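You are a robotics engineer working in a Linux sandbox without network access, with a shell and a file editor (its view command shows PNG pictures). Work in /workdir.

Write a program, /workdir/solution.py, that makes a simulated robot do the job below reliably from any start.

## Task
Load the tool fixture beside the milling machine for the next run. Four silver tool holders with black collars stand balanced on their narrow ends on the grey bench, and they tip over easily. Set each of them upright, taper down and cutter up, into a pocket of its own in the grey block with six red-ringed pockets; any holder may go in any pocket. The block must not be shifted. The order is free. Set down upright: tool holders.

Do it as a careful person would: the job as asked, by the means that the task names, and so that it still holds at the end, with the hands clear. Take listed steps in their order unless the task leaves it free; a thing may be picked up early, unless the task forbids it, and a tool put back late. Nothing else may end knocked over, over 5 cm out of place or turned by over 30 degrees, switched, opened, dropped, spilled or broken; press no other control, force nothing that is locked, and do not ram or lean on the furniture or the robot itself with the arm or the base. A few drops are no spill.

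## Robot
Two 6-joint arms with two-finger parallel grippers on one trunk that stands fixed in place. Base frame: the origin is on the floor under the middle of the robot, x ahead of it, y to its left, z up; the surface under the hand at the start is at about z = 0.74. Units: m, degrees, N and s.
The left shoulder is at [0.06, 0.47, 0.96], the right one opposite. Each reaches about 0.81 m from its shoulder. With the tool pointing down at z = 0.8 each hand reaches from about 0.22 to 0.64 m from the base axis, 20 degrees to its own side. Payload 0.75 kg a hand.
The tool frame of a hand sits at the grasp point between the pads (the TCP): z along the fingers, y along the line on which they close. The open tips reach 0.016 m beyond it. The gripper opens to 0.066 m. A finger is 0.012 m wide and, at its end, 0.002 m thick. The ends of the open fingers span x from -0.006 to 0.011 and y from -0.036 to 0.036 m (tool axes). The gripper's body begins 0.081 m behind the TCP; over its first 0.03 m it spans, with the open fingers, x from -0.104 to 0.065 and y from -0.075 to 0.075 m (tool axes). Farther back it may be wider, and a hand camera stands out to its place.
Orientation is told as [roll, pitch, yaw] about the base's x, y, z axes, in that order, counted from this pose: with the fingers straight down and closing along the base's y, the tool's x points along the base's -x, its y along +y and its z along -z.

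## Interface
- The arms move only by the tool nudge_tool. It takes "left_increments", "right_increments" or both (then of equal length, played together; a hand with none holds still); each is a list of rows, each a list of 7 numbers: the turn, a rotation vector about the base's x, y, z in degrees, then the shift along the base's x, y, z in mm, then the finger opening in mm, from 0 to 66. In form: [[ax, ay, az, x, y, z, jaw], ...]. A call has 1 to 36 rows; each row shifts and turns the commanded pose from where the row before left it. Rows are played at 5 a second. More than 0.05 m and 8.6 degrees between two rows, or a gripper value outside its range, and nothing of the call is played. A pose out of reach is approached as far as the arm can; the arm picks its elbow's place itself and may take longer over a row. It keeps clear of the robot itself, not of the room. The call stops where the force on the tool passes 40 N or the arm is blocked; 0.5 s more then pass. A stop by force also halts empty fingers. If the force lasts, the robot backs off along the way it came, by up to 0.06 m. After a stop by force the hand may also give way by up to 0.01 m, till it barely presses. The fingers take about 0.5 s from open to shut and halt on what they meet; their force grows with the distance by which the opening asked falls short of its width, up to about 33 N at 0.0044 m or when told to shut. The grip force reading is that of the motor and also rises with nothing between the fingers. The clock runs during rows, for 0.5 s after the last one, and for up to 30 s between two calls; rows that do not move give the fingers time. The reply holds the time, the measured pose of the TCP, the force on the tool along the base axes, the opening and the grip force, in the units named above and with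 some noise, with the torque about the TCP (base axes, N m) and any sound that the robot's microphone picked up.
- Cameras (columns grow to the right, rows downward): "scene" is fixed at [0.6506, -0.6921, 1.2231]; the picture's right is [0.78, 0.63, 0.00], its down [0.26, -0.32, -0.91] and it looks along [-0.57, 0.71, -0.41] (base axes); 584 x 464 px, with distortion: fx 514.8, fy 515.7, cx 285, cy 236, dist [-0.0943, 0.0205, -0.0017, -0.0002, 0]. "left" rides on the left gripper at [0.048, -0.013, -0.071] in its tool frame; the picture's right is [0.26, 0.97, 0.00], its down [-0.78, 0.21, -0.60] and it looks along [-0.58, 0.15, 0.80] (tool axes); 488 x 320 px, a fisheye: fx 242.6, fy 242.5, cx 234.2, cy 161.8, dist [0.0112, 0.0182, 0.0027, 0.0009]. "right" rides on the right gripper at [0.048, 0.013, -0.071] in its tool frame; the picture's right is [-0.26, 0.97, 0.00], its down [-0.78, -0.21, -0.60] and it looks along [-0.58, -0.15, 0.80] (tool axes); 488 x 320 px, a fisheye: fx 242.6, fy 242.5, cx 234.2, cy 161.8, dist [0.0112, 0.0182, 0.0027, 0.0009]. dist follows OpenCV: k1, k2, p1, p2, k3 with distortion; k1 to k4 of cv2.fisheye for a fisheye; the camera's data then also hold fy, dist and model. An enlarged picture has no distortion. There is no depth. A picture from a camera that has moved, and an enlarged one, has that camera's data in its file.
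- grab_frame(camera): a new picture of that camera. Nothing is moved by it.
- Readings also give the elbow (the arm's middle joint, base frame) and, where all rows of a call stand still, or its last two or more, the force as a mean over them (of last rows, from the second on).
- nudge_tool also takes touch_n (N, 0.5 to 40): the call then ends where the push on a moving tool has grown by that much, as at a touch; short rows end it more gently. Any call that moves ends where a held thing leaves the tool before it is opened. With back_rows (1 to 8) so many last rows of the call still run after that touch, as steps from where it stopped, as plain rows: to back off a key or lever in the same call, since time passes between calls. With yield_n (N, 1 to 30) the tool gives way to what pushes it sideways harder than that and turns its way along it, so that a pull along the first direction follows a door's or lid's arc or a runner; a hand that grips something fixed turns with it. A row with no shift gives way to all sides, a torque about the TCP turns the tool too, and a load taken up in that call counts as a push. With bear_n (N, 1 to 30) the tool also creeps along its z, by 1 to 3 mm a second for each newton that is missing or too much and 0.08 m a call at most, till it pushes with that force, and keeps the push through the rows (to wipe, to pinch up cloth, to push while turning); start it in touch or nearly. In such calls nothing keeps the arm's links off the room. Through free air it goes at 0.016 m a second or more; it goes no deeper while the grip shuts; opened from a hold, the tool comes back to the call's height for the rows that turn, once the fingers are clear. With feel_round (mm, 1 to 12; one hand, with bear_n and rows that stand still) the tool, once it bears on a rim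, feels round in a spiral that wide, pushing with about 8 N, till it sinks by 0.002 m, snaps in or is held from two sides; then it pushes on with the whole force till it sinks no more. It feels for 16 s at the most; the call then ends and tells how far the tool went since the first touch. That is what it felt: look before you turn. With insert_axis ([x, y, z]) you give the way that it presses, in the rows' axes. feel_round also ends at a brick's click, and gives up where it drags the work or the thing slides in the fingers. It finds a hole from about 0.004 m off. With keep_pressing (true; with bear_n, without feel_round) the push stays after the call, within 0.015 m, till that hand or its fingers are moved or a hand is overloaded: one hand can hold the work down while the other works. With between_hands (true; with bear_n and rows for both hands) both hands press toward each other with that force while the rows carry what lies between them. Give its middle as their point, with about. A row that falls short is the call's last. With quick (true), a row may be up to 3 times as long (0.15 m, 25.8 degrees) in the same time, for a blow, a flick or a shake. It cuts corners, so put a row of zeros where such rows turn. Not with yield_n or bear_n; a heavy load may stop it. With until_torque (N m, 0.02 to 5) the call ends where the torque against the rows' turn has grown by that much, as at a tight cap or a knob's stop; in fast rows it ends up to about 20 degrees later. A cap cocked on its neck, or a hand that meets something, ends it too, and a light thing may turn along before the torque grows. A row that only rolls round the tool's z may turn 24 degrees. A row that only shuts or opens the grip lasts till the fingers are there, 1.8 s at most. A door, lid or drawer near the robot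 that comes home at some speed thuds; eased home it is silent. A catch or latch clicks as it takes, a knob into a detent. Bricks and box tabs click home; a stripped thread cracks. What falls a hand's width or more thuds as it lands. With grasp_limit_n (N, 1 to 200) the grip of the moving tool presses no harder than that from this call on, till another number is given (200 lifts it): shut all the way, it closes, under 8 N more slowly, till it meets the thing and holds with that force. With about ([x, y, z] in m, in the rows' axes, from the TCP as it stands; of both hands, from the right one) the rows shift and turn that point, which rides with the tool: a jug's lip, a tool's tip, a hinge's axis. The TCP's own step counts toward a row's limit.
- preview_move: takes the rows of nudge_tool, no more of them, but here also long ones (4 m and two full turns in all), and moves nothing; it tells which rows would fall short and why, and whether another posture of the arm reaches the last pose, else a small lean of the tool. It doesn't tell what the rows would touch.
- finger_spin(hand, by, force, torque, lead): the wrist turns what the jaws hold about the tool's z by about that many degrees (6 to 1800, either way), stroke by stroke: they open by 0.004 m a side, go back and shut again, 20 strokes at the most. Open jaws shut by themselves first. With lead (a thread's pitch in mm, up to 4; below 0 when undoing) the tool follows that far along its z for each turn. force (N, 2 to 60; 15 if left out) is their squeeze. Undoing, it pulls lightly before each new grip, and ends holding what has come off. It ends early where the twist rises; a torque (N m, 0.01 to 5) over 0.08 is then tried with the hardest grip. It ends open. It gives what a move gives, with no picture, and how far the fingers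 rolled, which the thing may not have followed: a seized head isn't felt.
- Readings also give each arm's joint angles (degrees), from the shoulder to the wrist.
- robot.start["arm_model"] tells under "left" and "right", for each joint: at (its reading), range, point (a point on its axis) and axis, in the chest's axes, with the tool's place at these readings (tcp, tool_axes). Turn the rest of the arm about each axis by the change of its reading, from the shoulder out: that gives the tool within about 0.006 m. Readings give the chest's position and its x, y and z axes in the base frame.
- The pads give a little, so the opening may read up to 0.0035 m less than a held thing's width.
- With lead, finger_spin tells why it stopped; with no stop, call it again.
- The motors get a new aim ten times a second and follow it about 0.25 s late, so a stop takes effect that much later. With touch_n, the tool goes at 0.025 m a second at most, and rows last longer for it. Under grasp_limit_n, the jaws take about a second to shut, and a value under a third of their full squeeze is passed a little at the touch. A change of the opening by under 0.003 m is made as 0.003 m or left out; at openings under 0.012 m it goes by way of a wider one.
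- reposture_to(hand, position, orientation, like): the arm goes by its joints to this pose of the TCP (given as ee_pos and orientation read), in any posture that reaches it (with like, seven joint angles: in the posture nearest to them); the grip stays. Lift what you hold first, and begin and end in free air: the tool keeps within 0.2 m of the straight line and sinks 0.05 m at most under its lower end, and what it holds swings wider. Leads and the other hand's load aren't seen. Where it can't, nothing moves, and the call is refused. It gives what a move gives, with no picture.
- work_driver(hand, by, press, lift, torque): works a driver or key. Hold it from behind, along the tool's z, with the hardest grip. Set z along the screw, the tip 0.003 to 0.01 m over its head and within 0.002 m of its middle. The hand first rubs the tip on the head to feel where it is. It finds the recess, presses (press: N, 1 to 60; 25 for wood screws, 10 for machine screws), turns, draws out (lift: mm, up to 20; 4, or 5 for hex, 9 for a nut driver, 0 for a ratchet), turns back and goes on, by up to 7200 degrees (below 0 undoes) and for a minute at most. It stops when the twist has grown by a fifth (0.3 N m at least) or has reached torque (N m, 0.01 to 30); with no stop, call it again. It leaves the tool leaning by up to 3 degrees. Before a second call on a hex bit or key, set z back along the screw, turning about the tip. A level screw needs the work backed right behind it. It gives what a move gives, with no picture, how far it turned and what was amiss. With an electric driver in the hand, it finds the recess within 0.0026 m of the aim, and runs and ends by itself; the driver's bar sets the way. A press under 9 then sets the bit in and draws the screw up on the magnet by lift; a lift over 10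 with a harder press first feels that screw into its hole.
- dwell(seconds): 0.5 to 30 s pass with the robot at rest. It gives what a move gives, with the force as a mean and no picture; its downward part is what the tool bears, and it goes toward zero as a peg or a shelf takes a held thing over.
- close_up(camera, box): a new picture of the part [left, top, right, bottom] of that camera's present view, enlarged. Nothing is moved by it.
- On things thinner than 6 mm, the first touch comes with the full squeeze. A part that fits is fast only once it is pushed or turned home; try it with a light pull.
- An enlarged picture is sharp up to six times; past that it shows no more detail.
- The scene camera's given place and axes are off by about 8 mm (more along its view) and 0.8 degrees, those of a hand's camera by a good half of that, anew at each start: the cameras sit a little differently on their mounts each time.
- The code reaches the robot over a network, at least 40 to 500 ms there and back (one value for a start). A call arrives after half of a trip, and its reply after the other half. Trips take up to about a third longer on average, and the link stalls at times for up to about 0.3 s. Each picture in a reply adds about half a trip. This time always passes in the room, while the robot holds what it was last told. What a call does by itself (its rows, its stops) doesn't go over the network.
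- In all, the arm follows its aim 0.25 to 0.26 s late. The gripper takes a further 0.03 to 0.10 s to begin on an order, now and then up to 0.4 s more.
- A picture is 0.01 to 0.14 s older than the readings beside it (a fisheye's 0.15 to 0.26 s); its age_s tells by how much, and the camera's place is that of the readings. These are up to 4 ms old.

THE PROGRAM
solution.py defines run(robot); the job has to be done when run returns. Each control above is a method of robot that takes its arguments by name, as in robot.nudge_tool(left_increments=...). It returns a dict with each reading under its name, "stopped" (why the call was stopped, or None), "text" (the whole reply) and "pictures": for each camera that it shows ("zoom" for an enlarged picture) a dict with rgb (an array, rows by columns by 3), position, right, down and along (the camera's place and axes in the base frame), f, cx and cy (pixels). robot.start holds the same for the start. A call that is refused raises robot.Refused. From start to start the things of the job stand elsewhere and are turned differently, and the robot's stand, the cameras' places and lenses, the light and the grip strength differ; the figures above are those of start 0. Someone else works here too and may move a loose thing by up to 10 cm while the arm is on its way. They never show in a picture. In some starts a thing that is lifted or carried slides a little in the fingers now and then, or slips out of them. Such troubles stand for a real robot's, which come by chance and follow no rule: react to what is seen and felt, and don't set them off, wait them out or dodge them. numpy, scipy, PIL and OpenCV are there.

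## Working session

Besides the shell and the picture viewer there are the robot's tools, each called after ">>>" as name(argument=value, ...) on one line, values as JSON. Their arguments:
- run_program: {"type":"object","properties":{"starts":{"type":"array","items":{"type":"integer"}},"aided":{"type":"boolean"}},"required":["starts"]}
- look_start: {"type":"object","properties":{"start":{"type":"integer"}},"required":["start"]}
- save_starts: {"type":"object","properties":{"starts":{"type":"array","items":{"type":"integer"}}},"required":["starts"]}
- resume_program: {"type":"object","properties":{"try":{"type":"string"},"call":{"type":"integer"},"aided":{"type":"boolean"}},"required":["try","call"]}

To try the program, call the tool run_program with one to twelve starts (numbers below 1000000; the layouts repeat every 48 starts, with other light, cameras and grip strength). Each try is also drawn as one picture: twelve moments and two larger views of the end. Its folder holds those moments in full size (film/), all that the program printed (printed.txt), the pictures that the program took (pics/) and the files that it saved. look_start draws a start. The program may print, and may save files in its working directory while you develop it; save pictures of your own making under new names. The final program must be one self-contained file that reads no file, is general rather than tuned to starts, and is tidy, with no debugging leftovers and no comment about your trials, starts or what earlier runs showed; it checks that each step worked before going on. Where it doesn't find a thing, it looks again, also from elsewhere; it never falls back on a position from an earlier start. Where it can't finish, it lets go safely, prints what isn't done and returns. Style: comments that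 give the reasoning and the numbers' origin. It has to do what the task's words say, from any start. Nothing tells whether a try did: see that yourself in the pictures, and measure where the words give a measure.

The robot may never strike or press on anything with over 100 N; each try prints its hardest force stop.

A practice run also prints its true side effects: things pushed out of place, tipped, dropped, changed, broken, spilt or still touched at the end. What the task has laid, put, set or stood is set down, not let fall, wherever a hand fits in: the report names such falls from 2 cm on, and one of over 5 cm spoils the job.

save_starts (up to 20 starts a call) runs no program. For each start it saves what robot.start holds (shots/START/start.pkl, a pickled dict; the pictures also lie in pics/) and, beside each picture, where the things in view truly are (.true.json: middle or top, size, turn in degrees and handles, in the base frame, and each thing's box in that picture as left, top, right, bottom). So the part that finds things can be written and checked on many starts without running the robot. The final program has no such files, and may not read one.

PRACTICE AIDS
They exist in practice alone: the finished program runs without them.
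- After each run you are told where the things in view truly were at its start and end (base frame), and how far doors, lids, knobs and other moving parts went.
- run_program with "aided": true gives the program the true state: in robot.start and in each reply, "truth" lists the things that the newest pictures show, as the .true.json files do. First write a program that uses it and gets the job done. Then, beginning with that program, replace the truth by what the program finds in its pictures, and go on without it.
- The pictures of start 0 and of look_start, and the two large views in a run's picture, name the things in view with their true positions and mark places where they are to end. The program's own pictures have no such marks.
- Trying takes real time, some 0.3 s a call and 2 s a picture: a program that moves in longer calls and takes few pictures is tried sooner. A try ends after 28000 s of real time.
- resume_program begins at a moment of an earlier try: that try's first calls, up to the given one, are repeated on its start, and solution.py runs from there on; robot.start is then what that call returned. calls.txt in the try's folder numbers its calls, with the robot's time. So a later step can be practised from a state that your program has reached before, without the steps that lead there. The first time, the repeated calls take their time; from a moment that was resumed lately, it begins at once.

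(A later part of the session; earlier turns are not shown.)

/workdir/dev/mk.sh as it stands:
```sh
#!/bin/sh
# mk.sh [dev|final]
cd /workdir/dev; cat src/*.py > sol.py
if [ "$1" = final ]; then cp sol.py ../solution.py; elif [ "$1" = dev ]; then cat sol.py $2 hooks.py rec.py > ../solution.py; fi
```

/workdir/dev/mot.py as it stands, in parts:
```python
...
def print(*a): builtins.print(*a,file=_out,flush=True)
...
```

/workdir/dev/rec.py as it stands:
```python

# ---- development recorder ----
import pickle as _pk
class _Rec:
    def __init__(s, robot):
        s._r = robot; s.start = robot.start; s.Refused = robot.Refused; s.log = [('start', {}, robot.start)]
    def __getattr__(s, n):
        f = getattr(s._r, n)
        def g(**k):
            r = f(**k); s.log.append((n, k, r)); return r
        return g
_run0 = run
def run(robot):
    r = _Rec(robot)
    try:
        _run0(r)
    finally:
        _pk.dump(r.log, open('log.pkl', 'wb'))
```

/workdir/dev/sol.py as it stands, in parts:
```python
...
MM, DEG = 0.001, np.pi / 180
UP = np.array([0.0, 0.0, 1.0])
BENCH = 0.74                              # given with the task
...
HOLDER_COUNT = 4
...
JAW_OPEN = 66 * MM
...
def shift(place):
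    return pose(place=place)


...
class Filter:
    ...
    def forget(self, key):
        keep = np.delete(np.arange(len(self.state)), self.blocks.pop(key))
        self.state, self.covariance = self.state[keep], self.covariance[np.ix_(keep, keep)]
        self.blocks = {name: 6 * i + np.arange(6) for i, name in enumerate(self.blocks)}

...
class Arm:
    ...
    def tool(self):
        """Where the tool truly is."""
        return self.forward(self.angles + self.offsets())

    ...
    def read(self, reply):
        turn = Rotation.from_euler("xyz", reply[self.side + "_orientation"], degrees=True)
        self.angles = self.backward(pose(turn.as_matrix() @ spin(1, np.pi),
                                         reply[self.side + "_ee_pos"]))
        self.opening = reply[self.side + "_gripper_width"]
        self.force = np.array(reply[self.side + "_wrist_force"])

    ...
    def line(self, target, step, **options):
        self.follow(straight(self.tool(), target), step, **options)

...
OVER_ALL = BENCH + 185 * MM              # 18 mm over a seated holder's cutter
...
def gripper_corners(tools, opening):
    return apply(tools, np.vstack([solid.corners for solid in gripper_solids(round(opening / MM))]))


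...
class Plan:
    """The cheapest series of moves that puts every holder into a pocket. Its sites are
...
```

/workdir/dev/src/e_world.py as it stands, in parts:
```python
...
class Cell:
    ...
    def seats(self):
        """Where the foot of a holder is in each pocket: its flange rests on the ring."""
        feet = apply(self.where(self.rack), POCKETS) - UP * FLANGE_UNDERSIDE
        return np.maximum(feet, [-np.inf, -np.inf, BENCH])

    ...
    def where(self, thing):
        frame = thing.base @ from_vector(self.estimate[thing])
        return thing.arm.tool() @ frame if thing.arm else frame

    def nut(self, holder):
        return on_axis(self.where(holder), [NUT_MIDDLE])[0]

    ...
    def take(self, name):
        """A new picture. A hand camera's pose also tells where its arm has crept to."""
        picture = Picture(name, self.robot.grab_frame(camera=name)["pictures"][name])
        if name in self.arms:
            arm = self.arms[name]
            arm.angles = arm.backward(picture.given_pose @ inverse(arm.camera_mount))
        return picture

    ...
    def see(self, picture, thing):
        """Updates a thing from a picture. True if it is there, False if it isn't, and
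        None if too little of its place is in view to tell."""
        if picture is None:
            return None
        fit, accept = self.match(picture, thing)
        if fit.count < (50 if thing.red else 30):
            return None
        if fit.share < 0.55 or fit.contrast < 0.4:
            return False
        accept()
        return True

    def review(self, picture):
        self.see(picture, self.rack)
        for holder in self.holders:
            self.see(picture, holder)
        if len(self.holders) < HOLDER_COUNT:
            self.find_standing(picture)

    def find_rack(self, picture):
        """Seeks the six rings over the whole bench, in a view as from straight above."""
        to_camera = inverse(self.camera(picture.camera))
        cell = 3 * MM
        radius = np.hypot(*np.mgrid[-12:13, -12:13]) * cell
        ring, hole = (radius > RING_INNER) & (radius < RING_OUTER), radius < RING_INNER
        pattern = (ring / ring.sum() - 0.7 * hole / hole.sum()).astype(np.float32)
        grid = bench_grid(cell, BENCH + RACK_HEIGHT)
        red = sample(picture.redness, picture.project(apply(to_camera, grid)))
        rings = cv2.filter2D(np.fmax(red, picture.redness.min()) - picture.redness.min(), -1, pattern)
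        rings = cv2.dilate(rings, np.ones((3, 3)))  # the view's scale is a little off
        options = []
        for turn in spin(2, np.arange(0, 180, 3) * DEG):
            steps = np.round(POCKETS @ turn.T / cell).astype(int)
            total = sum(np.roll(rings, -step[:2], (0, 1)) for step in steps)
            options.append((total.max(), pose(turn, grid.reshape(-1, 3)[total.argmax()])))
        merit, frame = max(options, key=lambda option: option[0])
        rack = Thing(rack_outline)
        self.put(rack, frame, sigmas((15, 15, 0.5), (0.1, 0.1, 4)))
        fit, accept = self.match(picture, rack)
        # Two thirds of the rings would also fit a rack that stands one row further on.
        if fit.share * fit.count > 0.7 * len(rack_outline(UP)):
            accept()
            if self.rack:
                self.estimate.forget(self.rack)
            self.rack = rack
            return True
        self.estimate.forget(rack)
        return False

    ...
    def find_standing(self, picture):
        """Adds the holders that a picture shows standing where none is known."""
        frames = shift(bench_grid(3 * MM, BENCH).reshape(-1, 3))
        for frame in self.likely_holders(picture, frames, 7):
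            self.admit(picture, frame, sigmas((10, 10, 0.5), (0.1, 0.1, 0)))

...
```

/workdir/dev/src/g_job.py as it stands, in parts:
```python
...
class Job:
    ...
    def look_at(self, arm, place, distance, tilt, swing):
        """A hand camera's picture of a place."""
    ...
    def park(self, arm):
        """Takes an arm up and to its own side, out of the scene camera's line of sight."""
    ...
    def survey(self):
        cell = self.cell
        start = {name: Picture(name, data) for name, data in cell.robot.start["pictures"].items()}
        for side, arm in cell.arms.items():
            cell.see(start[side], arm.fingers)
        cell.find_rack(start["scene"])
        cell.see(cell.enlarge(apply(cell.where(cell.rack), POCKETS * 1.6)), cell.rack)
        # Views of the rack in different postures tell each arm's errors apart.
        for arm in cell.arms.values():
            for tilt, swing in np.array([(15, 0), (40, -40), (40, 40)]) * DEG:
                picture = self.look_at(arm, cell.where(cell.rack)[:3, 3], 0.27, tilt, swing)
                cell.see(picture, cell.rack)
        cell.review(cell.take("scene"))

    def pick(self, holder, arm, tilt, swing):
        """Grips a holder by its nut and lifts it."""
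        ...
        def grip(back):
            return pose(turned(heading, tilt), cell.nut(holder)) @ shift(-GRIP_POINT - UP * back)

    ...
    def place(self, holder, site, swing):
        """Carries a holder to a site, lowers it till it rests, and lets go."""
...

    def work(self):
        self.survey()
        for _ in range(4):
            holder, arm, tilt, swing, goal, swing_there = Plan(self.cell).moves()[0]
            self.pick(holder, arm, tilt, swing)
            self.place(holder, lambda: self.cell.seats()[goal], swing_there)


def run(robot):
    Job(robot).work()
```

```bash
cd /workdir/runs; d=$(ls -d * | tail -1); echo $d; head -c 14000 $d/dbg.txt
```

```text
007_start0
[0]   see l  fing True 68/1.00/0.99 sur 2.0 upd [ 3.8  0.5 -5.5]
[0]   see r  fing True 68/0.99/0.97 sur 2.1 upd [ 5.8  1.8 -1.5]
[1]   see sz rack True 232/1.00/1.00 sur 1.4 upd [ 1.3 -2.   1.2] err [-1.7 16.   0. ] tilt 0/0.0 z 0.74
[2]  move r to [ 300. -440. 1100.] miss [-0.1 -0.4  0.7] 0.9deg F [11.9  3.2  8.5] w 66.1 lag [0.74, 0.18, 0.28, -0.8, -0.4, 0.71] t 3.5
[3]  move l to [327.7 -26.6 981.4] miss [ 0.1 -1.  -5. ] 1.1deg F [-12.2  21.6  -7. ] w 66.1 lag [-0.29, 0.81, 0.59, 0.93, 0.0, -0.34] t 7.5
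[4]   see l  rack True 214/1.00/0.99 sur 2.1 upd [  3.7 -16.3   2.4] err [1.6 4.8 0.1] tilt 0/0.0 z 0.74
[5]  move l to [405.8  47.7 963.8] miss [ -3.7   3.5 -10. ] 2.8deg F [ 15.7 -14.5  -1.6] w 66.1 lag [-0.45, 1.88, 0.98, 0.77, -2.06, -0.14] t 11.4
[6]   see l  rack True 232/0.98/1.00 sur 0.9 upd [-2.1 -0.4 -0.4] err [3.1 4.2 0.1] tilt 0/0.0 z 0.74
[7]  move l to [206.4 -35.6 963.8] miss [-4.6 -2.7  8.2] 3.1deg F [ 0.1 17.1 -4.1] w 66.1 lag [0.12, 0.25, -0.69, -0.36, 0.42, -0.05] t 17.2
[8]   see l  rack True 232/0.97/1.00 sur 0.6 upd [ 0.7  0.2 -0.5] err [2.6 3.  0.1] tilt 0/0.0 z 0.74
[9]  move l to [ 300.  440. 1100.] miss [ 0.  -1.4  9.2] 1.4deg F [ 2.  -1.9 -7.9] w 66.1 lag [-0.56, 0.11, 0.94, -0.36, -0.7, -0.63] t 21.9
[10]  move r to [ 316.1 -182.1  981.6] miss [-6.4  0.6 -1.3] 0.5deg F [ -8.  -10.   -1.7] w 66.1 lag [0.17, -0.25, -0.52, -1.17, -0.17, 0.58] t 25.4
[11]   see r  rack True 229/1.00/0.99 sur 1.4 upd [ 0.9 -6.5 -0.5] err [1.  2.2 0.1] tilt 0/0.0 z 0.74
[12]  move r to [ 191.5 -158.2  964.4] miss [-0.1  2.4  2.4] 1.8deg F [  1.  -12.9  -2.4] w 66.1 lag [-0.61, -0.32, -0.75, 0.67, -0.03, -0.36] t 29.9
[13]   see r  rack True 232/0.98/1.00 sur 1.1 upd [-1.9  2.3  0. ] err [-0.1  1.3  0.1] tilt 0/0.0 z 0.74
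[14]  move r to [ 366.5 -284.1  964.4] miss [ 3.9 -3.1  2.5] 1.7deg F [-13.   -1.9  -2.3] w 66.1 lag [0.79, 0.67, 0.48, -0.32, -2.09, 0.37] t 36.7
[15]   see r  rack True 232/0.98/1.00 sur 0.8 upd [ 0.1 -0.3 -0.4] err [-0.1  1.2  0.1] tilt 0/0.0 z 0.74
[16]   see s  rack True 216/0.97/1.00 sur 0.6 upd [-0.1 -0.   0.1] err [-0.1  1.2  0.1] tilt 0/0.0 z 0.74
[16] PICK h2 right tilt 0 swing 0 at [ 267.5 -369.7  859. ]
[17]  move r to [ 266.7 -384.1  948.2] miss [0.1 1.9 3.8] 2.6deg F [7.7 2.1 1.3] w 66.1 lag [0.67, -1.17, -0.29, -0.72, -0.74, 1.11] t 43.6
[18]   see r  h2 True 110/0.90/0.72 sur 1.3 upd [ 2.1 -0.2  0.1] err [0.6 0.6 0.1] tilt 0/0.0 z 0.74
[19]  move r to [ 272.3 -369.   921.1] miss [-0.2 -0.6 -1.8] 0.5deg F [ 0.1 -0.6  7.8] w 66.1 lag [0.81, -1.0, -0.39, -0.78, -0.63, 1.54] t 45.9
[20]   see r  h2 True 106/0.89/0.77 sur 0.4 upd [-0.  -0.2  0.1] err [0.5 0.5 0.1] tilt 0/0.0 z 0.74
[21]  move r to [ 272.2 -369.2  886.1] miss [-1.4  0.1 -2. ] 0.3deg F [ 1.6 -0.2  7.6] w 66.1 lag [0.81, -0.81, -0.57, -0.78, -0.49, 1.48] t 48.6
[22]   see r  h2 True 108/0.96/0.77 sur 0.7 upd [ 0.1 -0.2  0.2] err [0.7 0.3 0.2] tilt 0/0.0 z 0.74
[23]  move r to [ 272.4 -369.4  861.2] miss [-0.4  0.4  1. ] 0.2deg F [0.9 0.  7.4] w 66.1 lag [0.73, -1.05, -0.64, -0.78, -0.53, 1.44] t 51.2
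[24]   see r  h2 True 112/0.90/0.79 sur 0.8 upd [ 0.  -0.1  0.2] err [0.8 0.2 0.3] tilt 0/0.0 z 0.74
[25]  grip r 0 -> 31.1 N 32.8
[26]   see r  h2 True 102/0.63/0.53 sur 2.8 upd [-0.8 -0.1  0.8] err [-0.7 -0.4  0.7] tilt 0/3.0 z 0.74 nut [ 5.4 -0.5  0.8] foot [ 272.  -369.3  740.8]
[27]  move r to [ 271.3 -369.6  945.6] miss [2.1 1.5 0.9] 0.3deg F [  3.1   1.6 -14.3] w 31.1 lag [0.73, -0.56, -0.04, -0.78, -0.77, 1.44] t 57.7
[28]   see r  h2 True 103/0.68/0.58 sur 1.1 upd [0.  0.1 0.2] err [-0.7 -0.   0.9] tilt 0/3.2 z 0.826 nut [ 5.6 -0.6  0.6] foot [ 274.1 -367.4  827. ]
[29]   see sz h2 True 148/0.76/0.83 sur 4.7 upd [-0.2  0.9 -1.1] err [-1.6  0.3 -0.5] tilt 0/1.2 z 0.826 nut [ 4.  -0.2  0.8] foot [ 270.6 -368.6  825.6]
[29] PLACE swing 0 at [ 403.1 -177.1  745. ]
[30]  move r to [ 406.  -174.3  945.6] miss [-0.9  2.3 -5.3] 0.6deg F [-12.9 -11.1  -5.6] w 31.1 lag [0.46, -0.34, -0.71, -0.84, 0.35, 0.61] t 62.7
[31]   see r  h2 True 105/0.64/0.67 sur 0.7 upd [-0.5 -0.5 -0. ] err [-2.5 -0.3 -2.5] tilt 1/0.6 z 0.823 nut [ 4.9 -0.3  0.9] foot [ 402.2 -174.7  820.5]
[31]   see r  rack True 141/0.98/0.96 sur 2.9 upd [-2.6 -1.2 -2.4] err [-1.  0.  0.] tilt 0/0.1 z 0.74
[32]   see sz rack True 191/0.99/0.98 sur 1.1 upd [0.1 0.  0. ] err [-0.9 -0.   0. ] tilt 0/0.1 z 0.74
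[32]   see sz h2 True 148/0.81/0.81 sur 3.8 upd [0.6 0.8 0.5] err [-2.5  0.   0.7] tilt 1/0.1 z 0.823 nut [ 3.6 -0.4  0.5] foot [ 402.5 -175.2  823.7]
[33]  move r to [ 404.3 -175.4  945.4] miss [-1.9  0.8 -6.1] 0.8deg F [ 8.8 10.6 -3.3] w 31.1 lag [0.32, 0.02, -0.81, -0.84, 0.35, 0.32] t 64.9
[34]  move r to [ 404.3 -175.4  945.4] miss [ 1.7  0.8 -1.7] 0.4deg F [ -0.6  -0.1 -13.4] w 31.1 lag [0.32, 0.36, -0.45, -0.84, 0.35, 0.35] t 66.7
[35]  move r to [ 404.3 -175.4  904.4] miss [-0.  -0.7  3.2] 0.3deg F [1.7 1.6 2.3] w 31.1 lag [0.32, 0.13, -0.36, -1.02, 0.0, 0.35] t 69.2
[36]   see r  h2 True 106/0.63/0.52 sur 1.7 upd [ 1.1  1.1 -0.4] err [-0.5  0.7 -0.3] tilt 1/0.5 z 0.787 nut [ 1.7 -0.2  0.8] foot [ 402.  -177.7  787.7]
[36]   see r  rack True 122/0.94/0.93 sur 1.2 upd [-0.2 -0.   0. ] err [-1.5 -0.2  0. ] tilt 0/0.1 z 0.74
[37]   see sz rack True 186/0.95/0.96 sur 1.0 upd [ 0.1 -0.  -0. ] err [-1.4 -0.2  0. ] tilt 0/0.1 z 0.74
[37]   see sz h2 True 148/0.82/0.83 sur 1.6 upd [-0.6  0.  -0.2] err [-0.6  0.6 -0.3] tilt 1/0.6 z 0.787 nut [ 1.9 -0.1  0.7] foot [ 401.8 -178.   787.7]
[38]  move r to [ 403.5 -176.6  904.8] miss [ 0.8 -0.6 -1.9] 0.3deg F [14.3 13.2 -5.1] w 31.1 lag [0.32, 0.32, -0.28, -1.02, -0.03, 0.35] t 71.4
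[39]  move r to [ 403.5 -176.6  904.8] miss [ 0.1 -1.2 -2.8] 0.4deg F [15.8 13.8 -5.8] w 31.1 lag [0.4, 0.43, -0.39, -1.02, -0.03, 0.69] t 72.5
[40]  move r to [ 403.5 -176.6  904.8] miss [-0.6 -0.8 -0.6] 0.5deg F [10.   7.2 -8.5] w 31.1 lag [0.4, 0.48, -0.39, -1.02, -0.2, 0.83] t 73.7
[41]  move r to [ 403.5 -176.6  878.8] miss [-0.4 -0.6  2.5] 0.6deg F [2.9 0.8 1.8] w 31.1 lag [0.4, 0.05, -0.75, -0.92, 0.1, 0.71] t 75.9
[42]   see r  h2 True 106/0.90/0.58 sur 1.5 upd [-0.3 -0.3  0.3] err [-1.4  0.4  0.4] tilt 0/0.4 z 0.761 nut [ 2.2 -0.1  0.5] foot [ 402.2 -178.7  761.4]
[42]   see r  rack True 99/0.93/0.93 sur 0.9 upd [-0.1 -0.   0. ] err [-1.3 -0.1  0. ] tilt 0/0.1 z 0.74
[43]   see sz rack True 165/0.88/0.96 sur 0.9 upd [ 0.1 -0.   0. ] err [-1.2 -0.1  0. ] tilt 0/0.1 z 0.74
[43]   see sz h2 True 145/0.75/0.73 sur 0.8 upd [-0.2  0.2 -0. ] err [-1.2  0.4  0.5] tilt 0/0.4 z 0.761 nut [ 2.3 -0.   0.4] foot [ 402.3 -178.6  761.5]
[44]  move r to [ 404.  -176.3  878.5] miss [-0.5 -1.2 -1. ] 0.2deg F [-13.9 -10.6  -3.8] w 31.1 lag [0.49, 0.03, -0.92, -0.99, 0.16, 0.84] t 78.1
[45]  move r to [ 404.  -176.3  878.5] miss [-0.   0.4 -0.3] 0.1deg F [-12.6 -12.3  -5.1] w 31.1 lag [0.5, 0.03, -0.94, -0.99, 0.23, 0.89] t 79.2
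[46]  move r to [ 404.  -176.3  864.5] miss [-0.5 -0.1  1. ] 0.4deg F [-6.4 -6.8  1.2] w 31.1 lag [0.5, -0.14, -1.06, -0.99, 0.29, 0.89] t 81.4
[47]  move r to [ 404.  -176.3  863.5] miss [0.2 0.3 1.2] 0.1deg F [-11.6  -8.4   3.7] w 31.1 lag [0.54, -0.2, -0.9, -1.13, 0.11, 1.0] t 82.6
[48]   see r  h2 True 108/0.88/0.61 sur 0.6 upd [ 0. -0. -0.] err [-0.7  0.5  1.3] tilt 0/0.1 z 0.744 nut [ 2.2 -0.   0.4] foot [ 402.2 -177.6  745.3]
[48]   see r  rack True 85/0.93/0.89 sur 1.7 upd [0.1 0.3 1. ] err [-0.5  0.4  0. ] tilt 0/0.1 z 0.74
[49]   see sz rack True 133/0.89/0.96 sur 0.8 upd [ 0.1 -0.   0. ] err [-0.4  0.3 -0. ] tilt 0/0.1 z 0.74
[49]   see sz h2 True 144/0.83/0.76 sur 1.0 upd [-0.1  0.2 -0. ] err [-0.   0.7  0.5] tilt 0/0.1 z 0.744 nut [ 2.1 -0.1  0.5] foot [ 402.9 -177.4  744.5]
[50]  grip r 52 -> 52.2 N 0.1
[51]  move r to [ 405.6 -175.2  921.6] miss [-0.8  0.  -3.1] 0.5deg F [ 0.9  0.6 -9.1] w 52.2 lag [0.54, 0.14, -0.88, -1.13, 0.0, 1.0] t 88.2
[52]  move r to [ 404.8 -175.2  978.5] miss [ 1.3  1.2 -0.5] 0.1deg F [ 0.6  1.6 -7.2] w 52.2 lag [0.54, 0.51, -0.38, -1.13, -0.2, 1.0] t 90.0
[53]  grip r 66 -> 66.1 N 0.2
[54]   see sz rack True 194/0.92/0.96 sur 0.7 upd [ 0. -0.  0.] err [-0.5  0.3 -0. ] tilt 0/0.1 z 0.74
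[54]   see sz h2 True 167/0.84/0.60 sur 0.8 upd [-0.1  0.2 -0.6] err [0.1 0.5 0.6] tilt 0/0.4 z 0.744
[54]   joints [-0.  -0.1 -0.3  0.6  0.2 -3.9] sag [0.01, -0.18, -0.31, -0.1, 0.45, 0.07]
[54] PICK h0 left tilt 34 swing -40 at [345.1 211.8 859. ]
[55]  move r to [ 300. -440. 1100.] miss [ 0.5 -5.1 11. ] 1.8deg F [12.   3.2  6.7] w 66.1 lag [1.45, -0.23, 1.07, -1.13, -0.81, 1.26] t 95.5
[56]  move l to [346.1 301.2 952.5] miss [-7.7 -1.1 -1.2] 2.3deg F [0.7 1.4 6.7] w 66.1 lag [-0.46, 0.07, 0.63, -0.32, -2.34, 0.58] t 100.4
[57]   see l  rack True 207/0.87/0.99 sur 0.5 upd [ 0.2 -0.2  0.5] err [-0.3  0.1  0. ] tilt 0/0.1 z 0.74
[57]   see l  h0 True 161/0.75/0.65 sur 1.3 upd [ 1.4 -2.6  0.2] err [-0.1  0.5  0.1] tilt 0/0.0 z 0.74
[57]   see l  h1 True 163/0.83/0.79 sur 0.9 upd [ 0.2 -1.3  0.1] err [0.1 0.3 0.1] tilt 0/0.0 z 0.74
[57]   see l  h2 True 167/0.69/0.67 sur 0.4 upd [-0.1 -0.3  0.2] err [0.4 0.  0.5] tilt 0/0.5 z 0.744
[58]  move l to [342.6 241.4 912.1] miss [ 0.6  0.7 -1.1] 0.2deg F [-9.7  6.4  2. ] w 66.1 lag [-0.67, 0.3, 0.64, -0.1, -2.41, 0.25] t 104.0
[59]   see l  h0 True 142/0.74/0.68 sur 0.8 upd [ 0.  -0.3 -0.3] err [ 0.2  0.2 -0. ] tilt 0/0.0 z 0.74
[60]  move l to [345.5 221.7 883. ] miss [-0.8  2.4 -1.8] 0.5deg F [-9.3  6.8  3.1] w 66.1 lag [-0.84, 0.35, 0.64, -0.46, -2.53, 0.19] t 106.7
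[61]   see l  h0 True 143/0.80/0.64 sur 0.6 upd [ 0.2 -0.1 -0.1] err [ 0.5  0.1 -0.1] tilt 0/0.0 z 0.74
[62]  move l to [347.6 207.8 862.3] miss [0.8 0.5 0.1] 0.3deg F [-7.8  5.2  4.3] w 66.1 lag [-0.81, 0.33, 0.76, -0.99, -2.45, 0.73] t 109.3
[63]   see l  h0 True 129/0.84/0.72 sur 0.7 upd [-0.1 -0.1 -0.2] err [ 0.4  0.  -0.1] tilt 0/0.0 z 0.74
[64]  move l to [347.6 207.7 862.2] miss [-0.3  0.   0.3] 0.1deg F [10.3 -6.2 -5.1] w 66.1 lag [-0.81, 0.29, 0.76, -1.12, -2.47, 0.91] t 110.9
[65]  grip l 0 -> 31.5 N 32.6
[66]   see l  h0 True 130/0.78/0.58 sur 0.5 upd [-1.3  0.1 -0.2] err [ 0.3  0.3 -0.8] tilt 0/0.9 z 0.74 nut [ 3.2 -0.4  1.8] foot [348.4 208.8 739.2]
[66]   see l  rack True 73/0.96/0.86 sur 0.7 upd [-0.  -0.3  0.1] err [ 0.4 -0.4 -0.1] tilt 0/0.1 z 0.74
[67]  move l to [347.4 208.2 948.2] miss [ 2.  -4.5  0.8] 1.0deg F [  0.9  -1.1 -14.2] w 31.5 lag [-0.81, 0.88, 1.27, 0.14, -2.35, -0.25] t 117.2
[68]   see l  h0 True 130/0.80/0.58 sur 0.4 upd [-0.1  0.1  0.2] err [ 0.6  0.5 -0.7] tilt 1/1.7 z 0.827 nut [ 3.1 -0.6  1.6] foot [352.2 202.8 826.3]
[69]   see sz h0 True 157/0.78/0.80 sur 1.4 upd [-0.2  0.1  0.6] err [ 0.2  0.6 -0.2] tilt 1/1.4 z 0.827 nut [ 3.1 -0.3  1.3] foot [351.2 202.9 826.8]
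[69] PLACE swing 0 at [ 319.3 -126.6  744.8]
[70]  move l to [ 320.3 -128.2  947.8] miss [-6.  -6.6 -0.6] 2.1deg F [-11.3  27.3  -7.5] w 31.5 lag [-0.36, 0.73, 0.27, 1.35, 0.14, -1.34] t 123.3
[71]   see l  h0 True 130/0.81/0.66 sur 0.5 upd [-0.1  0.  -0.2] err [0.3 0.6 0.8] tilt 2/1.9 z 0.823 nut [ 3.4 -0.4  1.4] foot [ 314.6 -137.1  824.9]
[72]   see sz rack True 179/0.93/0.93 sur 0.8 upd [ 0. -0.  0.] err [ 0.4 -0.5 -0.1] tilt 0/0.1 z 0.74
[72]   see sz h0 True 158/0.86/0.80 sur 1.1 upd [-0.6 -0.7 -0.6] err [-0.2  0.8  0.3] tilt 2/2.1 z 0.823 nut [ 3.4 -0.4  1.4] foot [ 314.  -138.3  824.3]
[73]  move l to [ 320.6 -128.5  948. ] miss [0.6 0.1 0.4] 0.2deg F [-11.6  24.8  -7.7] w 31.5 lag [-0.43, 0.7, 0.24, 1.48, 0.2, -1.39] t 126.1
[74]  move l to [ 320.6 -128.5  906.9] miss [-1.6 -0.4  0.3] 0.2deg F [ 3.  -4.2  2.5] w 31.1 lag [-0.43, 0.64, 0.2, 1.48, 0.18, -1.39] t 128.6
[75]   see l  h0 True 129/0.80/0.71 sur 0.8 upd [-0.2  0.3 -0.5] err [-0.1  0.2  1.4] tilt 0/0.2 z 0.783 nut [ 4.2 -0.4  1.5] foot [ 319.1 -127.   784.4]
[75]   see l  rack True 74/0.86/0.89 sur 2.2 upd [-0.6  0.5 -0.1] err [ 0.4 -0.4 -0.2] tilt 0/0.1 z 0.74
[76]   see sz rack True 165/0.93/0.95 sur 0.7 upd [ 0. -0.  0.] err [ 0.5 -0.4 -0.2] tilt 0/0.1 z 0.74
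[76]   see sz h0 True 162/0.77/0.74 sur 1.3 upd [ 0.1 -0.  -0.5] err [ 0.4 -0.1  1. ] tilt 0/0.2 z 0.783 nut [ 4.1 -0.4  1.9] foot [ 319.6 -127.1  784. ]
[77]  move l to [ 320.8 -128.5  881.6] miss [-1.9 -0.6 -0.4] 0.4deg F [-0.1 -1.2  1.7] w 31.1 lag [-0.43, 0.63, 0.13, 1.48, 0.22, -1.64] t 131.9
[78]   see l  h0 True 129/0.84/0.70 sur 0.2 upd [-0.1  0.1 -0. ] err [-0.2  0.2  0.7] tilt 1/0.2 z 0.757 nut [ 4.2 -0.4  1.9] foot [ 319.  -126.7  757.7]
[78]   see l  rack True 95/0.83/0.89 sur 1.9 upd [-0.2  0.2  0.2] err [ 0.5 -0.3 -0.2] tilt 0/0.1 z 0.74
[79]   see sz rack True 161/0.85/0.92 sur 0.8 upd [ 0. -0.  0.] err [ 0.5 -0.3 -0.2] tilt 0/0.1 z 0.74
[79]   see sz h0 True 163/0.83/0.78 sur 1.4 upd [ 0.1  0.1 -0.3] err [0.1 0.  0.4] tilt 1/0.2 z 0.756 nut [ 4.1 -0.3  2. ] foot [ 319.2 -126.7  757.4]
[80]  move l to [ 320.7 -128.4  881.7] miss [-0.9 -0.3 -2.3] 0.1deg F [  7.8 -14.9  -4.7] w 31.1 lag [-0.43, 0.71, 0.04, 1.35, 0.37, -1.54] t 134.1
[81]  move l to [ 320.7 -128.4  881.7] miss [-2.5  0.  -1.9] 0.6deg F [ -4.1   8.6 -11. ] w 31.1 lag [-0.43, 0.76, 0.03, 1.56, 0.22, -1.51] t 135.2
[82]  move l to [ 320.7 -128.4  881.7] miss [-1.1 -2.5  0.3] 0.6deg F [  8.5 -21.6  -6.1] w 31.1 lag [-0.33, 0.76, 0.03, 1.72, 0.46, -1.51] t 136.4
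[83]  move l to [ 320.7 -128.4  867.7] miss [-0.8  0.8  2.3] 0.5deg F [ 0.9 -6.4  2.7] w 31.1 lag [-0.33, 0.39, -0.48, 1.87, 0.78, -1.51] t 138.6
[84]  move l to [ 320.7 -128.4  866.7] miss [-1.2  1.3  1. ] 0.3deg F [-9.3 19.3  3.4] w 31.1 lag [-0.33, -0.1, -1.26, 1.87, 1.16, -1.82] t 139.8
[85]   see l  h0 True 130/0.82/0.65 sur 0.3 upd [ 0.1 -0.2  0.1] err [0.8 0.5 0.4] tilt 0/0.2 z 0.744 nut [ 3.9 -0.3  2.1] foot [ 320.  -125.4  744.4]
[85]   see l  rack True 91/0.86/0.91 sur 1.5 upd [0.1 0.3 0.3] err [ 0.5 -0.2 -0.2] tilt 0/0.1 z 0.74
[86]   see sz rack True 155/0.86/0.94 sur 0.8 upd [ 0. -0.  0.] err [ 0.5 -0.2 -0.2] tilt 0/0.1 z 0.74
[86]   see sz h0 True 163/0.75/0.76 sur 1.0 upd [-0.1  0.3  0.1] err [0.5 0.4 0.3] tilt 0/0.2 z 0.744 nut [ 3.9 -0.2  2. ] foot [ 319.7 -125.5  744.3]
[87]  grip l 52 -> 51.8 N 0.2
[88]  move l to [308.1 -96.2 913.
```

View /workdir/runs/007_start0/film.png

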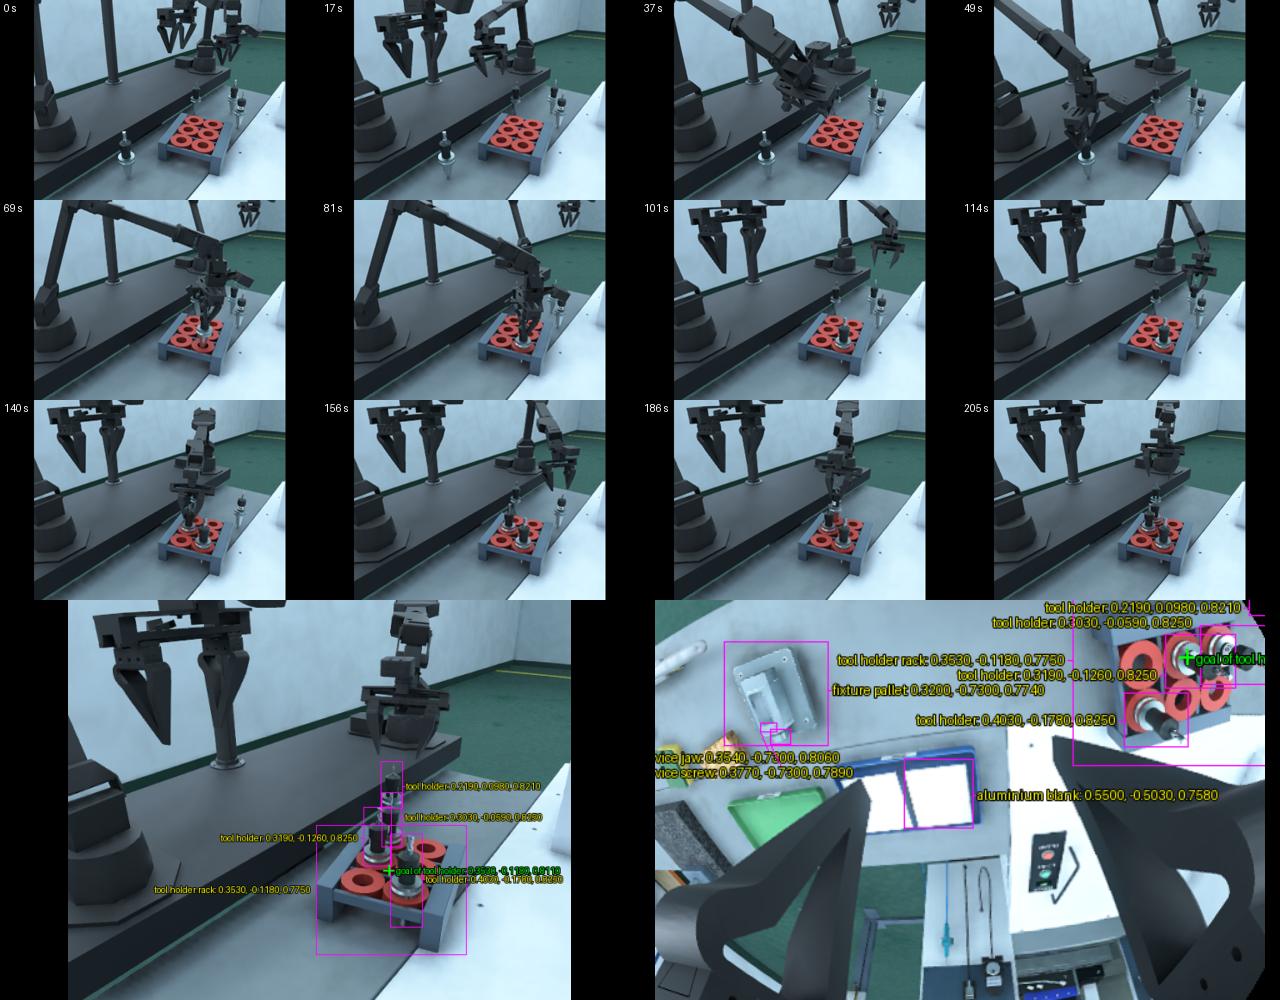

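```bash
cd /workdir/dev; export OMP_NUM_THREADS=1 OPENBLAS_NUM_THREADS=1
python - <<'E'
p='src/e_world.py'; s=open(p).read()
a=s.index("    def review(self"); b=s.index("    def find_rack(self")
s=s[:a]+'''    def review(self, picture):
        """Updates all things from a picture, and seeks those that are missing or gone."""
        if not self.rack or self.see(picture, self.rack) is False:
            self.find_rack(picture)
        gone = [holder for holder in self.holders
                if not holder.arm and self.see(picture, holder) is False]
        kept = [holder for holder in self.holders if holder not in gone]
        if len(kept) < HOLDER_COUNT:
            self.holders = list(kept)
            self.find_standing(picture)
            # One poor view doesn't prove a holder gone; finding it close by does.
            for found in self.holders[len(kept):]:
                apart = [np.linalg.norm(self.nut(found) - self.nut(old)) for old in gone]
                if min(apart, default=1) < 0.12:
                    self.estimate.forget(gone.pop(np.argmin(apart)))
            self.holders += gone

    def drop(self, holder):
        self.holders.remove(holder)
        self.estimate.forget(holder)

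'''+s[b:]
s=s.replace('''        if fit.share < 0.55 or fit.contrast < 0.4:''','''        if fit.share < (0.7 if thing.red else 0.55) or fit.contrast < (0.7 if thing.red else 0.35):''')
open(p,'w').write(s)

p='src/g_job.py'; s=open(p).read()
s=s.replace('''                picture = self.look_at(arm, cell.where(cell.rack)[:3, 3], 0.27, tilt, swing)
                cell.see(picture, cell.rack)
        cell.review(cell.take("scene"))
''','''                cell.review(self.look_at(arm, cell.where(cell.rack)[:3, 3], 0.27, tilt, swing))

    def search(self):
        cell = self.cell
        for arm in cell.arms.values():
            self.park(arm)
        cell.review(cell.take("scene"))
        for y, x in itertools.product((0.22, 0.02, -0.2, -0.42), (0.28, 0.46)):
            if len(cell.holders) >= HOLDER_COUNT:
                return
            arm = cell.arms["left" if y > 0 else "right"]
            cell.review(self.look_at(arm, np.array([x, y, BENCH + 0.06]), 0.3, 15 * DEG, 0))
''')
a=s.index("    def work(self"); b=s.index("def run(")
s=s[:a]+'''    def recover(self):
        cell = self.cell
        for holder in list(cell.holders):
            if holder.arm:
                for _ in range(3):
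                    cell.take("scene")
                    cell.robot.dwell(seconds=1)
                raise RuntimeError("lost")
        for arm in cell.arms.values():
            arm.grip(JAW_OPEN)
            low = OVER_ALL - gripper_corners(arm.tool(), JAW_OPEN)[:, 2].min()
            if low > 0:
                arm.line(shift(UP * low) @ arm.tool(), 15 * MM)
        cell.review(cell.take("scene"))

    def work(self):
        self.survey()
        for _ in range(8):
            try:
                if len(self.cell.holders) < HOLDER_COUNT:
                    self.search()
                moves = Plan(self.cell).moves()
                if not moves:
                    break
                holder, arm, tilt, swing, goal, swing_there = moves[0]
                self.pick(holder, arm, tilt, swing)
                self.place(holder, lambda: self.cell.seats()[goal], swing_there)
            except Trouble as trouble:
                print(trouble)
                self.recover()


'''+s[b:]
open(p,'w').write(s)
E
./mk.sh dev
```

```text
(no output)
```

>>> run_program(starts=[1,2,3,4,5,6,7,8], aided=true)

```text
start 1: the program ran to its end; ended at 112 s after 72 calls; force stops 0; side effects: holder is still touched; picture: runs/008_start1/film.png
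truly, at the start (base frame, m): tool holder middle [0.327, 0.058, 0.821], turned -178.0 degrees; tool holder rack middle [0.363, -0.139, 0.775], turned 172.0 degrees; tool holder middle [0.295, -0.405, 0.821], turned -102.0 degrees; tool holder middle [0.252, 0.053, 0.821], turned 96.0 degrees; tool holder middle [0.287, 0.226, 0.821], turned -116.0 degrees
truly, at the end (base frame, m): tool holder middle [0.327, 0.058, 0.821], turned -178.0 degrees; tool holder rack middle [0.363, -0.139, 0.775], turned 172.0 degrees; tool holder middle [0.398, -0.143, 0.825], turned -73.0 degrees; tool holder middle [0.389, -0.211, 0.911], turned 134.0 degrees; tool holder middle [0.287, 0.226, 0.821], turned -116.0 degrees; aluminium blank middle [0.55, -0.503, 0.758], turned -91.0 degrees; rack clear button middle [0.76, -0.296, 0.748], slid to -0.0 (shut 0.0, open 0.003); parts tray middle [0.55, -0.56, 0.751], turned -90.0 degrees
truly, parts that move: vice jaw slides from 0 (shut) to 8 (open) mm: 0 at the start, 0 to 0 on the way, 0 at the end; vice screw turns from 0 (shut) to -720 (open) degrees: -0 at the start, -0 to -0 on the way, -0 at the end; rack clear button slides from 0 (shut) to 3 (open) mm: -0 at the start, -0 to -0 on the way, -0 at the end
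the holder can't be seen in the fingers
EXC    try: _run1(robot)
         ~~~~~^^^^^^^
  File "solution.py", line 1216, in run
    Job(robot).work()
    ~~~~~~~~~~~~~~~^^
  File "solution.py", line 1212, in work
    self.recover()
    ~~~~~~~~~~~~^^
  File "solution.py", line 1190, in recover
    raise RuntimeError("lost")
RuntimeError: lost

start 2: the program ran to its end; ended at 168 s after 107 calls; force stops 0; side effects: none; picture: runs/008_start2/film.png
truly, at the start (base frame, m): tool holder middle [0.451, 0.216, 0.821], turned 0.0 degrees; tool holder rack middle [0.38, -0.13, 0.775], turned 0.0 degrees; tool holder middle [0.403, -0.282, 0.821], turned 166.0 degrees; tool holder middle [0.226, 0.032, 0.821], turned -6.0 degrees; tool holder middle [0.367, 0.13, 0.821], turned -147.0 degrees
truly, at the end (base frame, m): tool holder middle [0.451, 0.216, 0.821], turned 0.0 degrees; tool holder rack middle [0.38, -0.13, 0.775], turned 0.0 degrees; tool holder middle [0.415, -0.13, 0.825], turned -178.0 degrees; tool holder middle [0.226, 0.032, 0.821], turned -6.0 degrees; tool holder middle [0.367, 0.13, 0.821], turned -147.0 degrees; vice jaw middle [0.404, -0.73, 0.806], slid to 0.0 (shut 0.0, open 0.008); vice screw middle [0.427, -0.73, 0.789], turned to -0.0 degrees (shut 0.0, open -720.0); fixture pallet middle [0.37, -0.73, 0.774], turned -90.0 degrees; aluminium blank middle [0.6, -0.615, 0.758], turned -89.0 degrees; parts tray middle [0.6, -0.56, 0.751], turned -90.0 degrees; sanding block middle [0.45, -0.91, 0.755], turned -78.0 degrees; aluminium blank middle [0.6, -0.503, 0.758], turned -91.0 degrees; hand brush middle [0.252, -0.925, 0.779], turned -90.0 degrees; parts tray middle [0.64, -0.85, 0.751], turned -90.0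 degrees
truly, parts that move: vice jaw slides from 0 (shut) to 8 (open) mm: 0 at the start, 0 to 0 on the way, 0 at the end; vice screw turns from 0 (shut) to -720 (open) degrees: -0 at the start, -0 to -0 on the way, -0 at the end; rack clear button slides from 0 (shut) to 3 (open) mm: -0 at the start, -0 to -0 on the way, -0 at the end
a holder isn't where it was
a holder isn't where it was
a holder isn't where it was
a holder isn't where it was
a holder isn't where it was
a holder isn't where it was
a holder isn't where it was

start 3: the program ran to its end; ended at 114 s after 75 calls; force stops 0; side effects: holder is still touched; picture: runs/008_start3/film.png
truly, at the start (base frame, m): tool holder middle [0.385, 0.095, 0.821], turned -36.0 degrees; tool holder rack middle [0.305, -0.154, 0.775], turned 14.0 degrees; tool holder middle [0.341, -0.34, 0.821], turned -119.0 degrees; tool holder middle [0.225, 0.11, 0.821], turned 154.0 degrees; tool holder middle [0.343, 0.296, 0.821], turned -117.0 degrees; aluminium blank middle [0.6, -0.503, 0.758], turned -90.0 degrees; vice jaw middle [0.404, -0.73, 0.806], slid to 0.0 (shut 0.0, open 0.008); vice screw middle [0.428, -0.73, 0.789], turned to -0.0 degrees (shut 0.0, open -720.0); parts tray middle [0.6, -0.56, 0.751], turned -90.0 degrees; aluminium blank middle [0.6, -0.615, 0.758], turned -89.0 degrees; fixture pallet middle [0.37, -0.73, 0.774], turned -90.0 degrees
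truly, at the end (base frame, m): tool holder middle [0.385, 0.095, 0.821], turned -36.0 degrees; tool holder rack middle [0.305, -0.154, 0.775], turned 14.0 degrees; tool holder middle [0.356, -0.213, 0.825], turned -105.0 degrees; tool holder middle [0.225, 0.11, 0.821], turned 154.0 degrees; tool holder middle [0.31, -0.084, 0.905], turned -110.0 degrees; vice jaw middle [0.404, -0.73, 0.806], slid to 0.0 (shut 0.0, open 0.008); vice screw middle [0.428, -0.73, 0.789], turned to -0.0 degrees (shut 0.0, open -720.0); fixture pallet middle [0.37, -0.73, 0.774], turned -90.0 degrees
truly, parts that move: vice jaw slides from 0 (shut) to 8 (open) mm: 0 at the start, 0 to 0 on the way, 0 at the end; vice screw turns from 0 (shut) to -720 (open) degrees: -0 at the start, -0 to -0 on the way, -0 at the end
the holder can't be seen in the fingers
EXC    try: _run1(robot)
         ~~~~~^^^^^^^
  File "solution.py", line 1216, in run
    Job(robot).work()
    ~~~~~~~~~~~~~~~^^
  File "solution.py", line 1212, in work
    self.recover()
    ~~~~~~~~~~~~^^
  File "solution.py", line 1190, in recover
    raise RuntimeError("lost")
RuntimeError: lost

start 4: the program ran to its end; ended at 119 s after 85 calls; force stops 0; side effects: none; picture: runs/008_start4/film.png
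truly, at the start (base frame, m): tool holder middle [0.46, 0.108, 0.821], turned 45.0 degrees; tool holder rack middle [0.346, -0.156, 0.775], turned 97.0 degrees; tool holder middle [0.512, -0.274, 0.821], turned -52.0 degrees; tool holder middle [0.411, 0.016, 0.821], turned 151.0 degrees; tool holder middle [0.442, 0.273, 0.821], turned 155.0 degrees
truly, at the end (base frame, m): tool holder middle [0.46, 0.108, 0.821], turned 45.0 degrees; tool holder rack middle [0.346, -0.156, 0.775], turned 97.0 degrees; tool holder middle [0.512, -0.274, 0.821], turned -52.0 degrees; tool holder middle [0.411, 0.016, 0.821], turned 151.0 degrees; tool holder middle [0.442, 0.273, 0.821], turned 155.0 degrees; aluminium blank middle [0.65, -0.503, 0.758], turned -91.0 degrees; parts tray middle [0.65, -0.56, 0.751], turned -90.0 degrees; rack clear button middle [0.86, -0.296, 0.748], slid to -0.0 (shut 0.0, open 0.003); aluminium blank middle [0.65, -0.615, 0.758], turned -89.0 degrees; fixture pallet middle [0.694, 0.539, 1.309], turned -90.0 degrees
truly, parts that move: vice jaw slides from 0 (shut) to 8 (open) mm: 0 at the start, 0 to 0 on the way, 0 at the end; rack clear button slides from 0 (shut) to 3 (open) mm: -0 at the start, -0 to -0 on the way, -0 at the end; rack count button slides from 0 (shut) to 3 (open) mm: -0 at the start, -0 to -0 on the way, -0 at the end
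a holder isn't where it was
a holder isn't where it was
a holder isn't where it was
a holder isn't where it was
a holder isn't where it was
a holder isn't where it was
a holder isn't where it was
a holder isn't where it was

start 5: the program ran to its end; ended at 213 s after 149 calls; force stops 0; side effects: none; picture: runs/008_start5/film.png
truly, at the start (base frame, m): tool holder middle [0.369, 0.129, 0.821], turned 96.0 degrees; tool holder rack middle [0.316, -0.115, 0.775], turned -4.0 degrees; tool holder middle [0.322, -0.325, 0.821], turned -77.0 degrees; tool holder middle [0.247, 0.172, 0.821], turned 19.0 degrees; tool holder middle [0.382, 0.268, 0.821], turned 112.0 degrees
truly, at the end (base frame, m): tool holder middle [0.369, 0.129, 0.821], turned 96.0 degrees; tool holder rack middle [0.316, -0.115, 0.775], turned -4.0 degrees; tool holder middle [0.322, -0.325, 0.821], turned -77.0 degrees; tool holder middle [0.356, -0.048, 0.825], turned -44.0 degrees; tool holder middle [0.351, -0.118, 0.825], turned 119.0 degrees; aluminium blank middle [0.55, -0.453, 0.758], turned -91.0 degrees; parts tray middle [0.55, -0.51, 0.751], turned -90.0 degrees; vice jaw middle [0.354, -0.68, 0.806], slid to 0.0 (shut 0.0, open 0.008); fixture pallet middle [0.594, 0.589, 1.309], turned -90.0 degrees; aluminium blank middle [0.55, -0.565, 0.758], turned -89.0 degrees; vice screw middle [0.377, -0.68, 0.789], turned to -0.0 degrees (shut 0.0, open -720.0); fixture pallet middle [0.32, -0.68, 0.774], turned -90.0 degrees; aluminium blank middle [0.594, 0.589, 1.351], turned -90.0 degrees; vice screw middle [0.652, 0.589, 1.323], turned to -633.0 degrees (shut 0.0, open -720.0)
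truly, parts that move: vice jaw slides from 0 (shut) to 8 (open) mm: 0 at the start, 0 to 0 on the way, 0 at the end; vice screw turns from 0 (shut) to -720 (open) degrees: -0 at the start, -633 to -0 on the way, -0 at the end; vice screw turns from 0 (shut) to -720 (open) degrees: -0 at the start, -0 to -0 on the way, -0 at the end; vice screw turns from 0 (shut) to -720 (open) degrees: -633 at the start, -633 to -633 on the way, -633 at the end; rack clear button slides from 0 (shut) to 3 (open) mm: -0 at the start, -0 to -0 on the way, -0 at the end
a holder isn't where it was
a holder isn't where it was
a holder isn't where it was
a holder isn't where it was
a holder isn't where it was
a holder isn't where it was

start 6: the program ran to its end; ended at 167 s after 110 calls; force stops 0; side effects: holder is still touched; picture: runs/008_start6/film.png
truly, at the start (base frame, m): tool holder middle [0.418, 0.069, 0.821], turned 173.0 degrees; tool holder rack middle [0.366, -0.16, 0.775], turned -112.0 degrees; tool holder middle [0.465, -0.38, 0.821], turned -162.0 degrees; tool holder middle [0.244, 0.117, 0.821], turned -117.0 degrees; tool holder middle [0.333, 0.213, 0.821], turned -59.0 degrees; aluminium blank middle [0.6, -0.503, 0.758], turned -90.0 degrees
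truly, at the end (base frame, m): tool holder middle [0.418, 0.069, 0.821], turned 173.0 degrees; tool holder rack middle [0.366, -0.16, 0.775], turned -112.0 degrees; tool holder middle [0.288, -0.168, 0.902], turned -102.0 degrees; tool holder middle [0.444, -0.155, 0.825], turned -160.0 degrees; tool holder middle [0.314, -0.101, 0.825], turned -41.0 degrees
truly, parts that move: vice jaw slides from 0 (shut) to 8 (open) mm: 0 at the start, 0 to 0 on the way, 0 at the end; vice screw turns from 0 (shut) to -720 (open) degrees: -0 at the start, -0 to -0 on the way, -0 at the end; rack clear button slides from 0 (shut) to 3 (open) mm: -0 at the start, -0 to -0 on the way, -0 at the end; rack count button slides from 0 (shut) to 3 (open) mm: -0 at the start, -0 to -0 on the way, -0 at the end
the holder can't be seen in the fingers
EXC    try: _run1(robot)
         ~~~~~^^^^^^^
  File "solution.py", line 1216, in run
    Job(robot).work()
    ~~~~~~~~~~~~~~~^^
  File "solution.py", line 1212, in work
    self.recover()
    ~~~~~~~~~~~~^^
  File "solution.py", line 1190, in recover
    raise RuntimeError("lost")
RuntimeError: lost

start 7: the program ran to its end; ended at 181 s after 108 calls; force stops 0; side effects: holder is still touched; picture: runs/008_start7/film.png
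truly, at the start (base frame, m): tool holder middle [0.457, 0.137, 0.821], turned -166.0 degrees; tool holder rack middle [0.387, -0.144, 0.775], turned 86.0 degrees; tool holder middle [0.423, -0.366, 0.821], turned -60.0 degrees; tool holder middle [0.419, 0.065, 0.821], turned -3.0 degrees; tool holder middle [0.237, 0.119, 0.821], turned -64.0 degrees
truly, at the end (base frame, m): tool holder middle [0.457, 0.137, 0.821], turned -166.0 degrees; tool holder rack middle [0.387, -0.144, 0.775], turned 86.0 degrees; tool holder middle [0.426, -0.366, 0.909], turned -60.0 degrees; tool holder middle [0.459, -0.114, 0.825], turned -48.0 degrees; tool holder middle [0.237, 0.119, 0.821], turned -64.0 degrees; aluminium blank middle [0.6, -0.553, 0.758], turned -91.0 degrees; parts tray middle [0.6, -0.61, 0.751], turned -90.0 degrees; aluminium blank middle [0.6, -0.665, 0.758], turned -89.0 degrees; rack clear button middle [0.81, -0.346, 0.748], slid to -0.0 (shut 0.0, open 0.003); vice screw middle [0.427, -0.78, 0.789], turned to -0.0 degrees (shut 0.0, open -720.0)
truly, parts that move: vice screw turns from 0 (shut) to -720 (open) degrees: -0 at the start, -0 to -0 on the way, -0 at the end; vice jaw slides from 0 (shut) to 8 (open) mm: 0 at the start, 0 to 0 on the way, 0 at the end; rack clear button slides from 0 (shut) to 3 (open) mm: -0 at the start, -0 to -0 on the way, -0 at the end
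the holder can't be seen in the fingers
EXC    try: _run1(robot)
         ~~~~~^^^^^^^
  File "solution.py", line 1216, in run
    Job(robot).work()
    ~~~~~~~~~~~~~~~^^
  File "solution.py", line 1212, in work
    self.recover()
    ~~~~~~~~~~~~^^
  File "solution.py", line 1190, in recover
    raise RuntimeError("lost")
RuntimeError: lost

start 8: the program ran to its end; ended at 117 s after 69 calls; force stops 1, the hardest at 40 N; side effects: holder is still touched; holder does not stay where it was left; picture: runs/008_start8/film.png
truly, at the start (base frame, m): tool holder middle [0.446, 0.106, 0.821], turned -87.0 degrees; tool holder rack middle [0.368, -0.155, 0.775], turned 45.0 degrees; tool holder middle [0.394, -0.363, 0.821], turned 136.0 degrees; tool holder middle [0.278, 0.208, 0.821], turned 143.0 degrees; tool holder middle [0.477, 0.267, 0.821], turned -89.0 degrees; aluminium blank middle [0.6, -0.453, 0.758], turned -91.0 degrees
truly, at the end (base frame, m): tool holder middle [0.444, 0.102, 0.839], turned -87.0 degrees; tool holder rack middle [0.368, -0.155, 0.775], turned 45.0 degrees; tool holder middle [0.442, -0.18, 0.825], turned 155.0 degrees; tool holder middle [0.278, 0.208, 0.821], turned 143.0 degrees; tool holder middle [0.477, 0.267, 0.821], turned -89.0 degrees; fixture pallet middle [0.644, 0.589, 1.309], turned -90.0 degrees; aluminium blank middle [0.644, 0.589, 1.351], turned -90.0 degrees
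truly, parts that move: vice jaw slides from 0 (shut) to 8 (open) mm: 0 at the start, 0 to 0 on the way, 0 at the end; vice screw turns from 0 (shut) to -720 (open) degrees: -0 at the start, -0 to -0 on the way, -0 at the end; rack clear button slides from 0 (shut) to 3 (open) mm: -0 at the start, -0 to -0 on the way, -0 at the end
the right arm was stopped: stopped in row 9 (right hand): the force on the tool passed its limit at 40 N (the readings are from after the stop); the commanded pose is now the measured one
EXC    try: _run1(robot)
         ~~~~~^^^^^^^
  File "solution.py", line 1216, in run
    Job(robot).work()
    ~~~~~~~~~~~~~~~^^
  File "solution.py", line 1212, in work
    self.recover()
    ~~~~~~~~~~~~^^
  File "solution.py", line 1190, in recover
    raise RuntimeError("lost")
RuntimeError: lost
```

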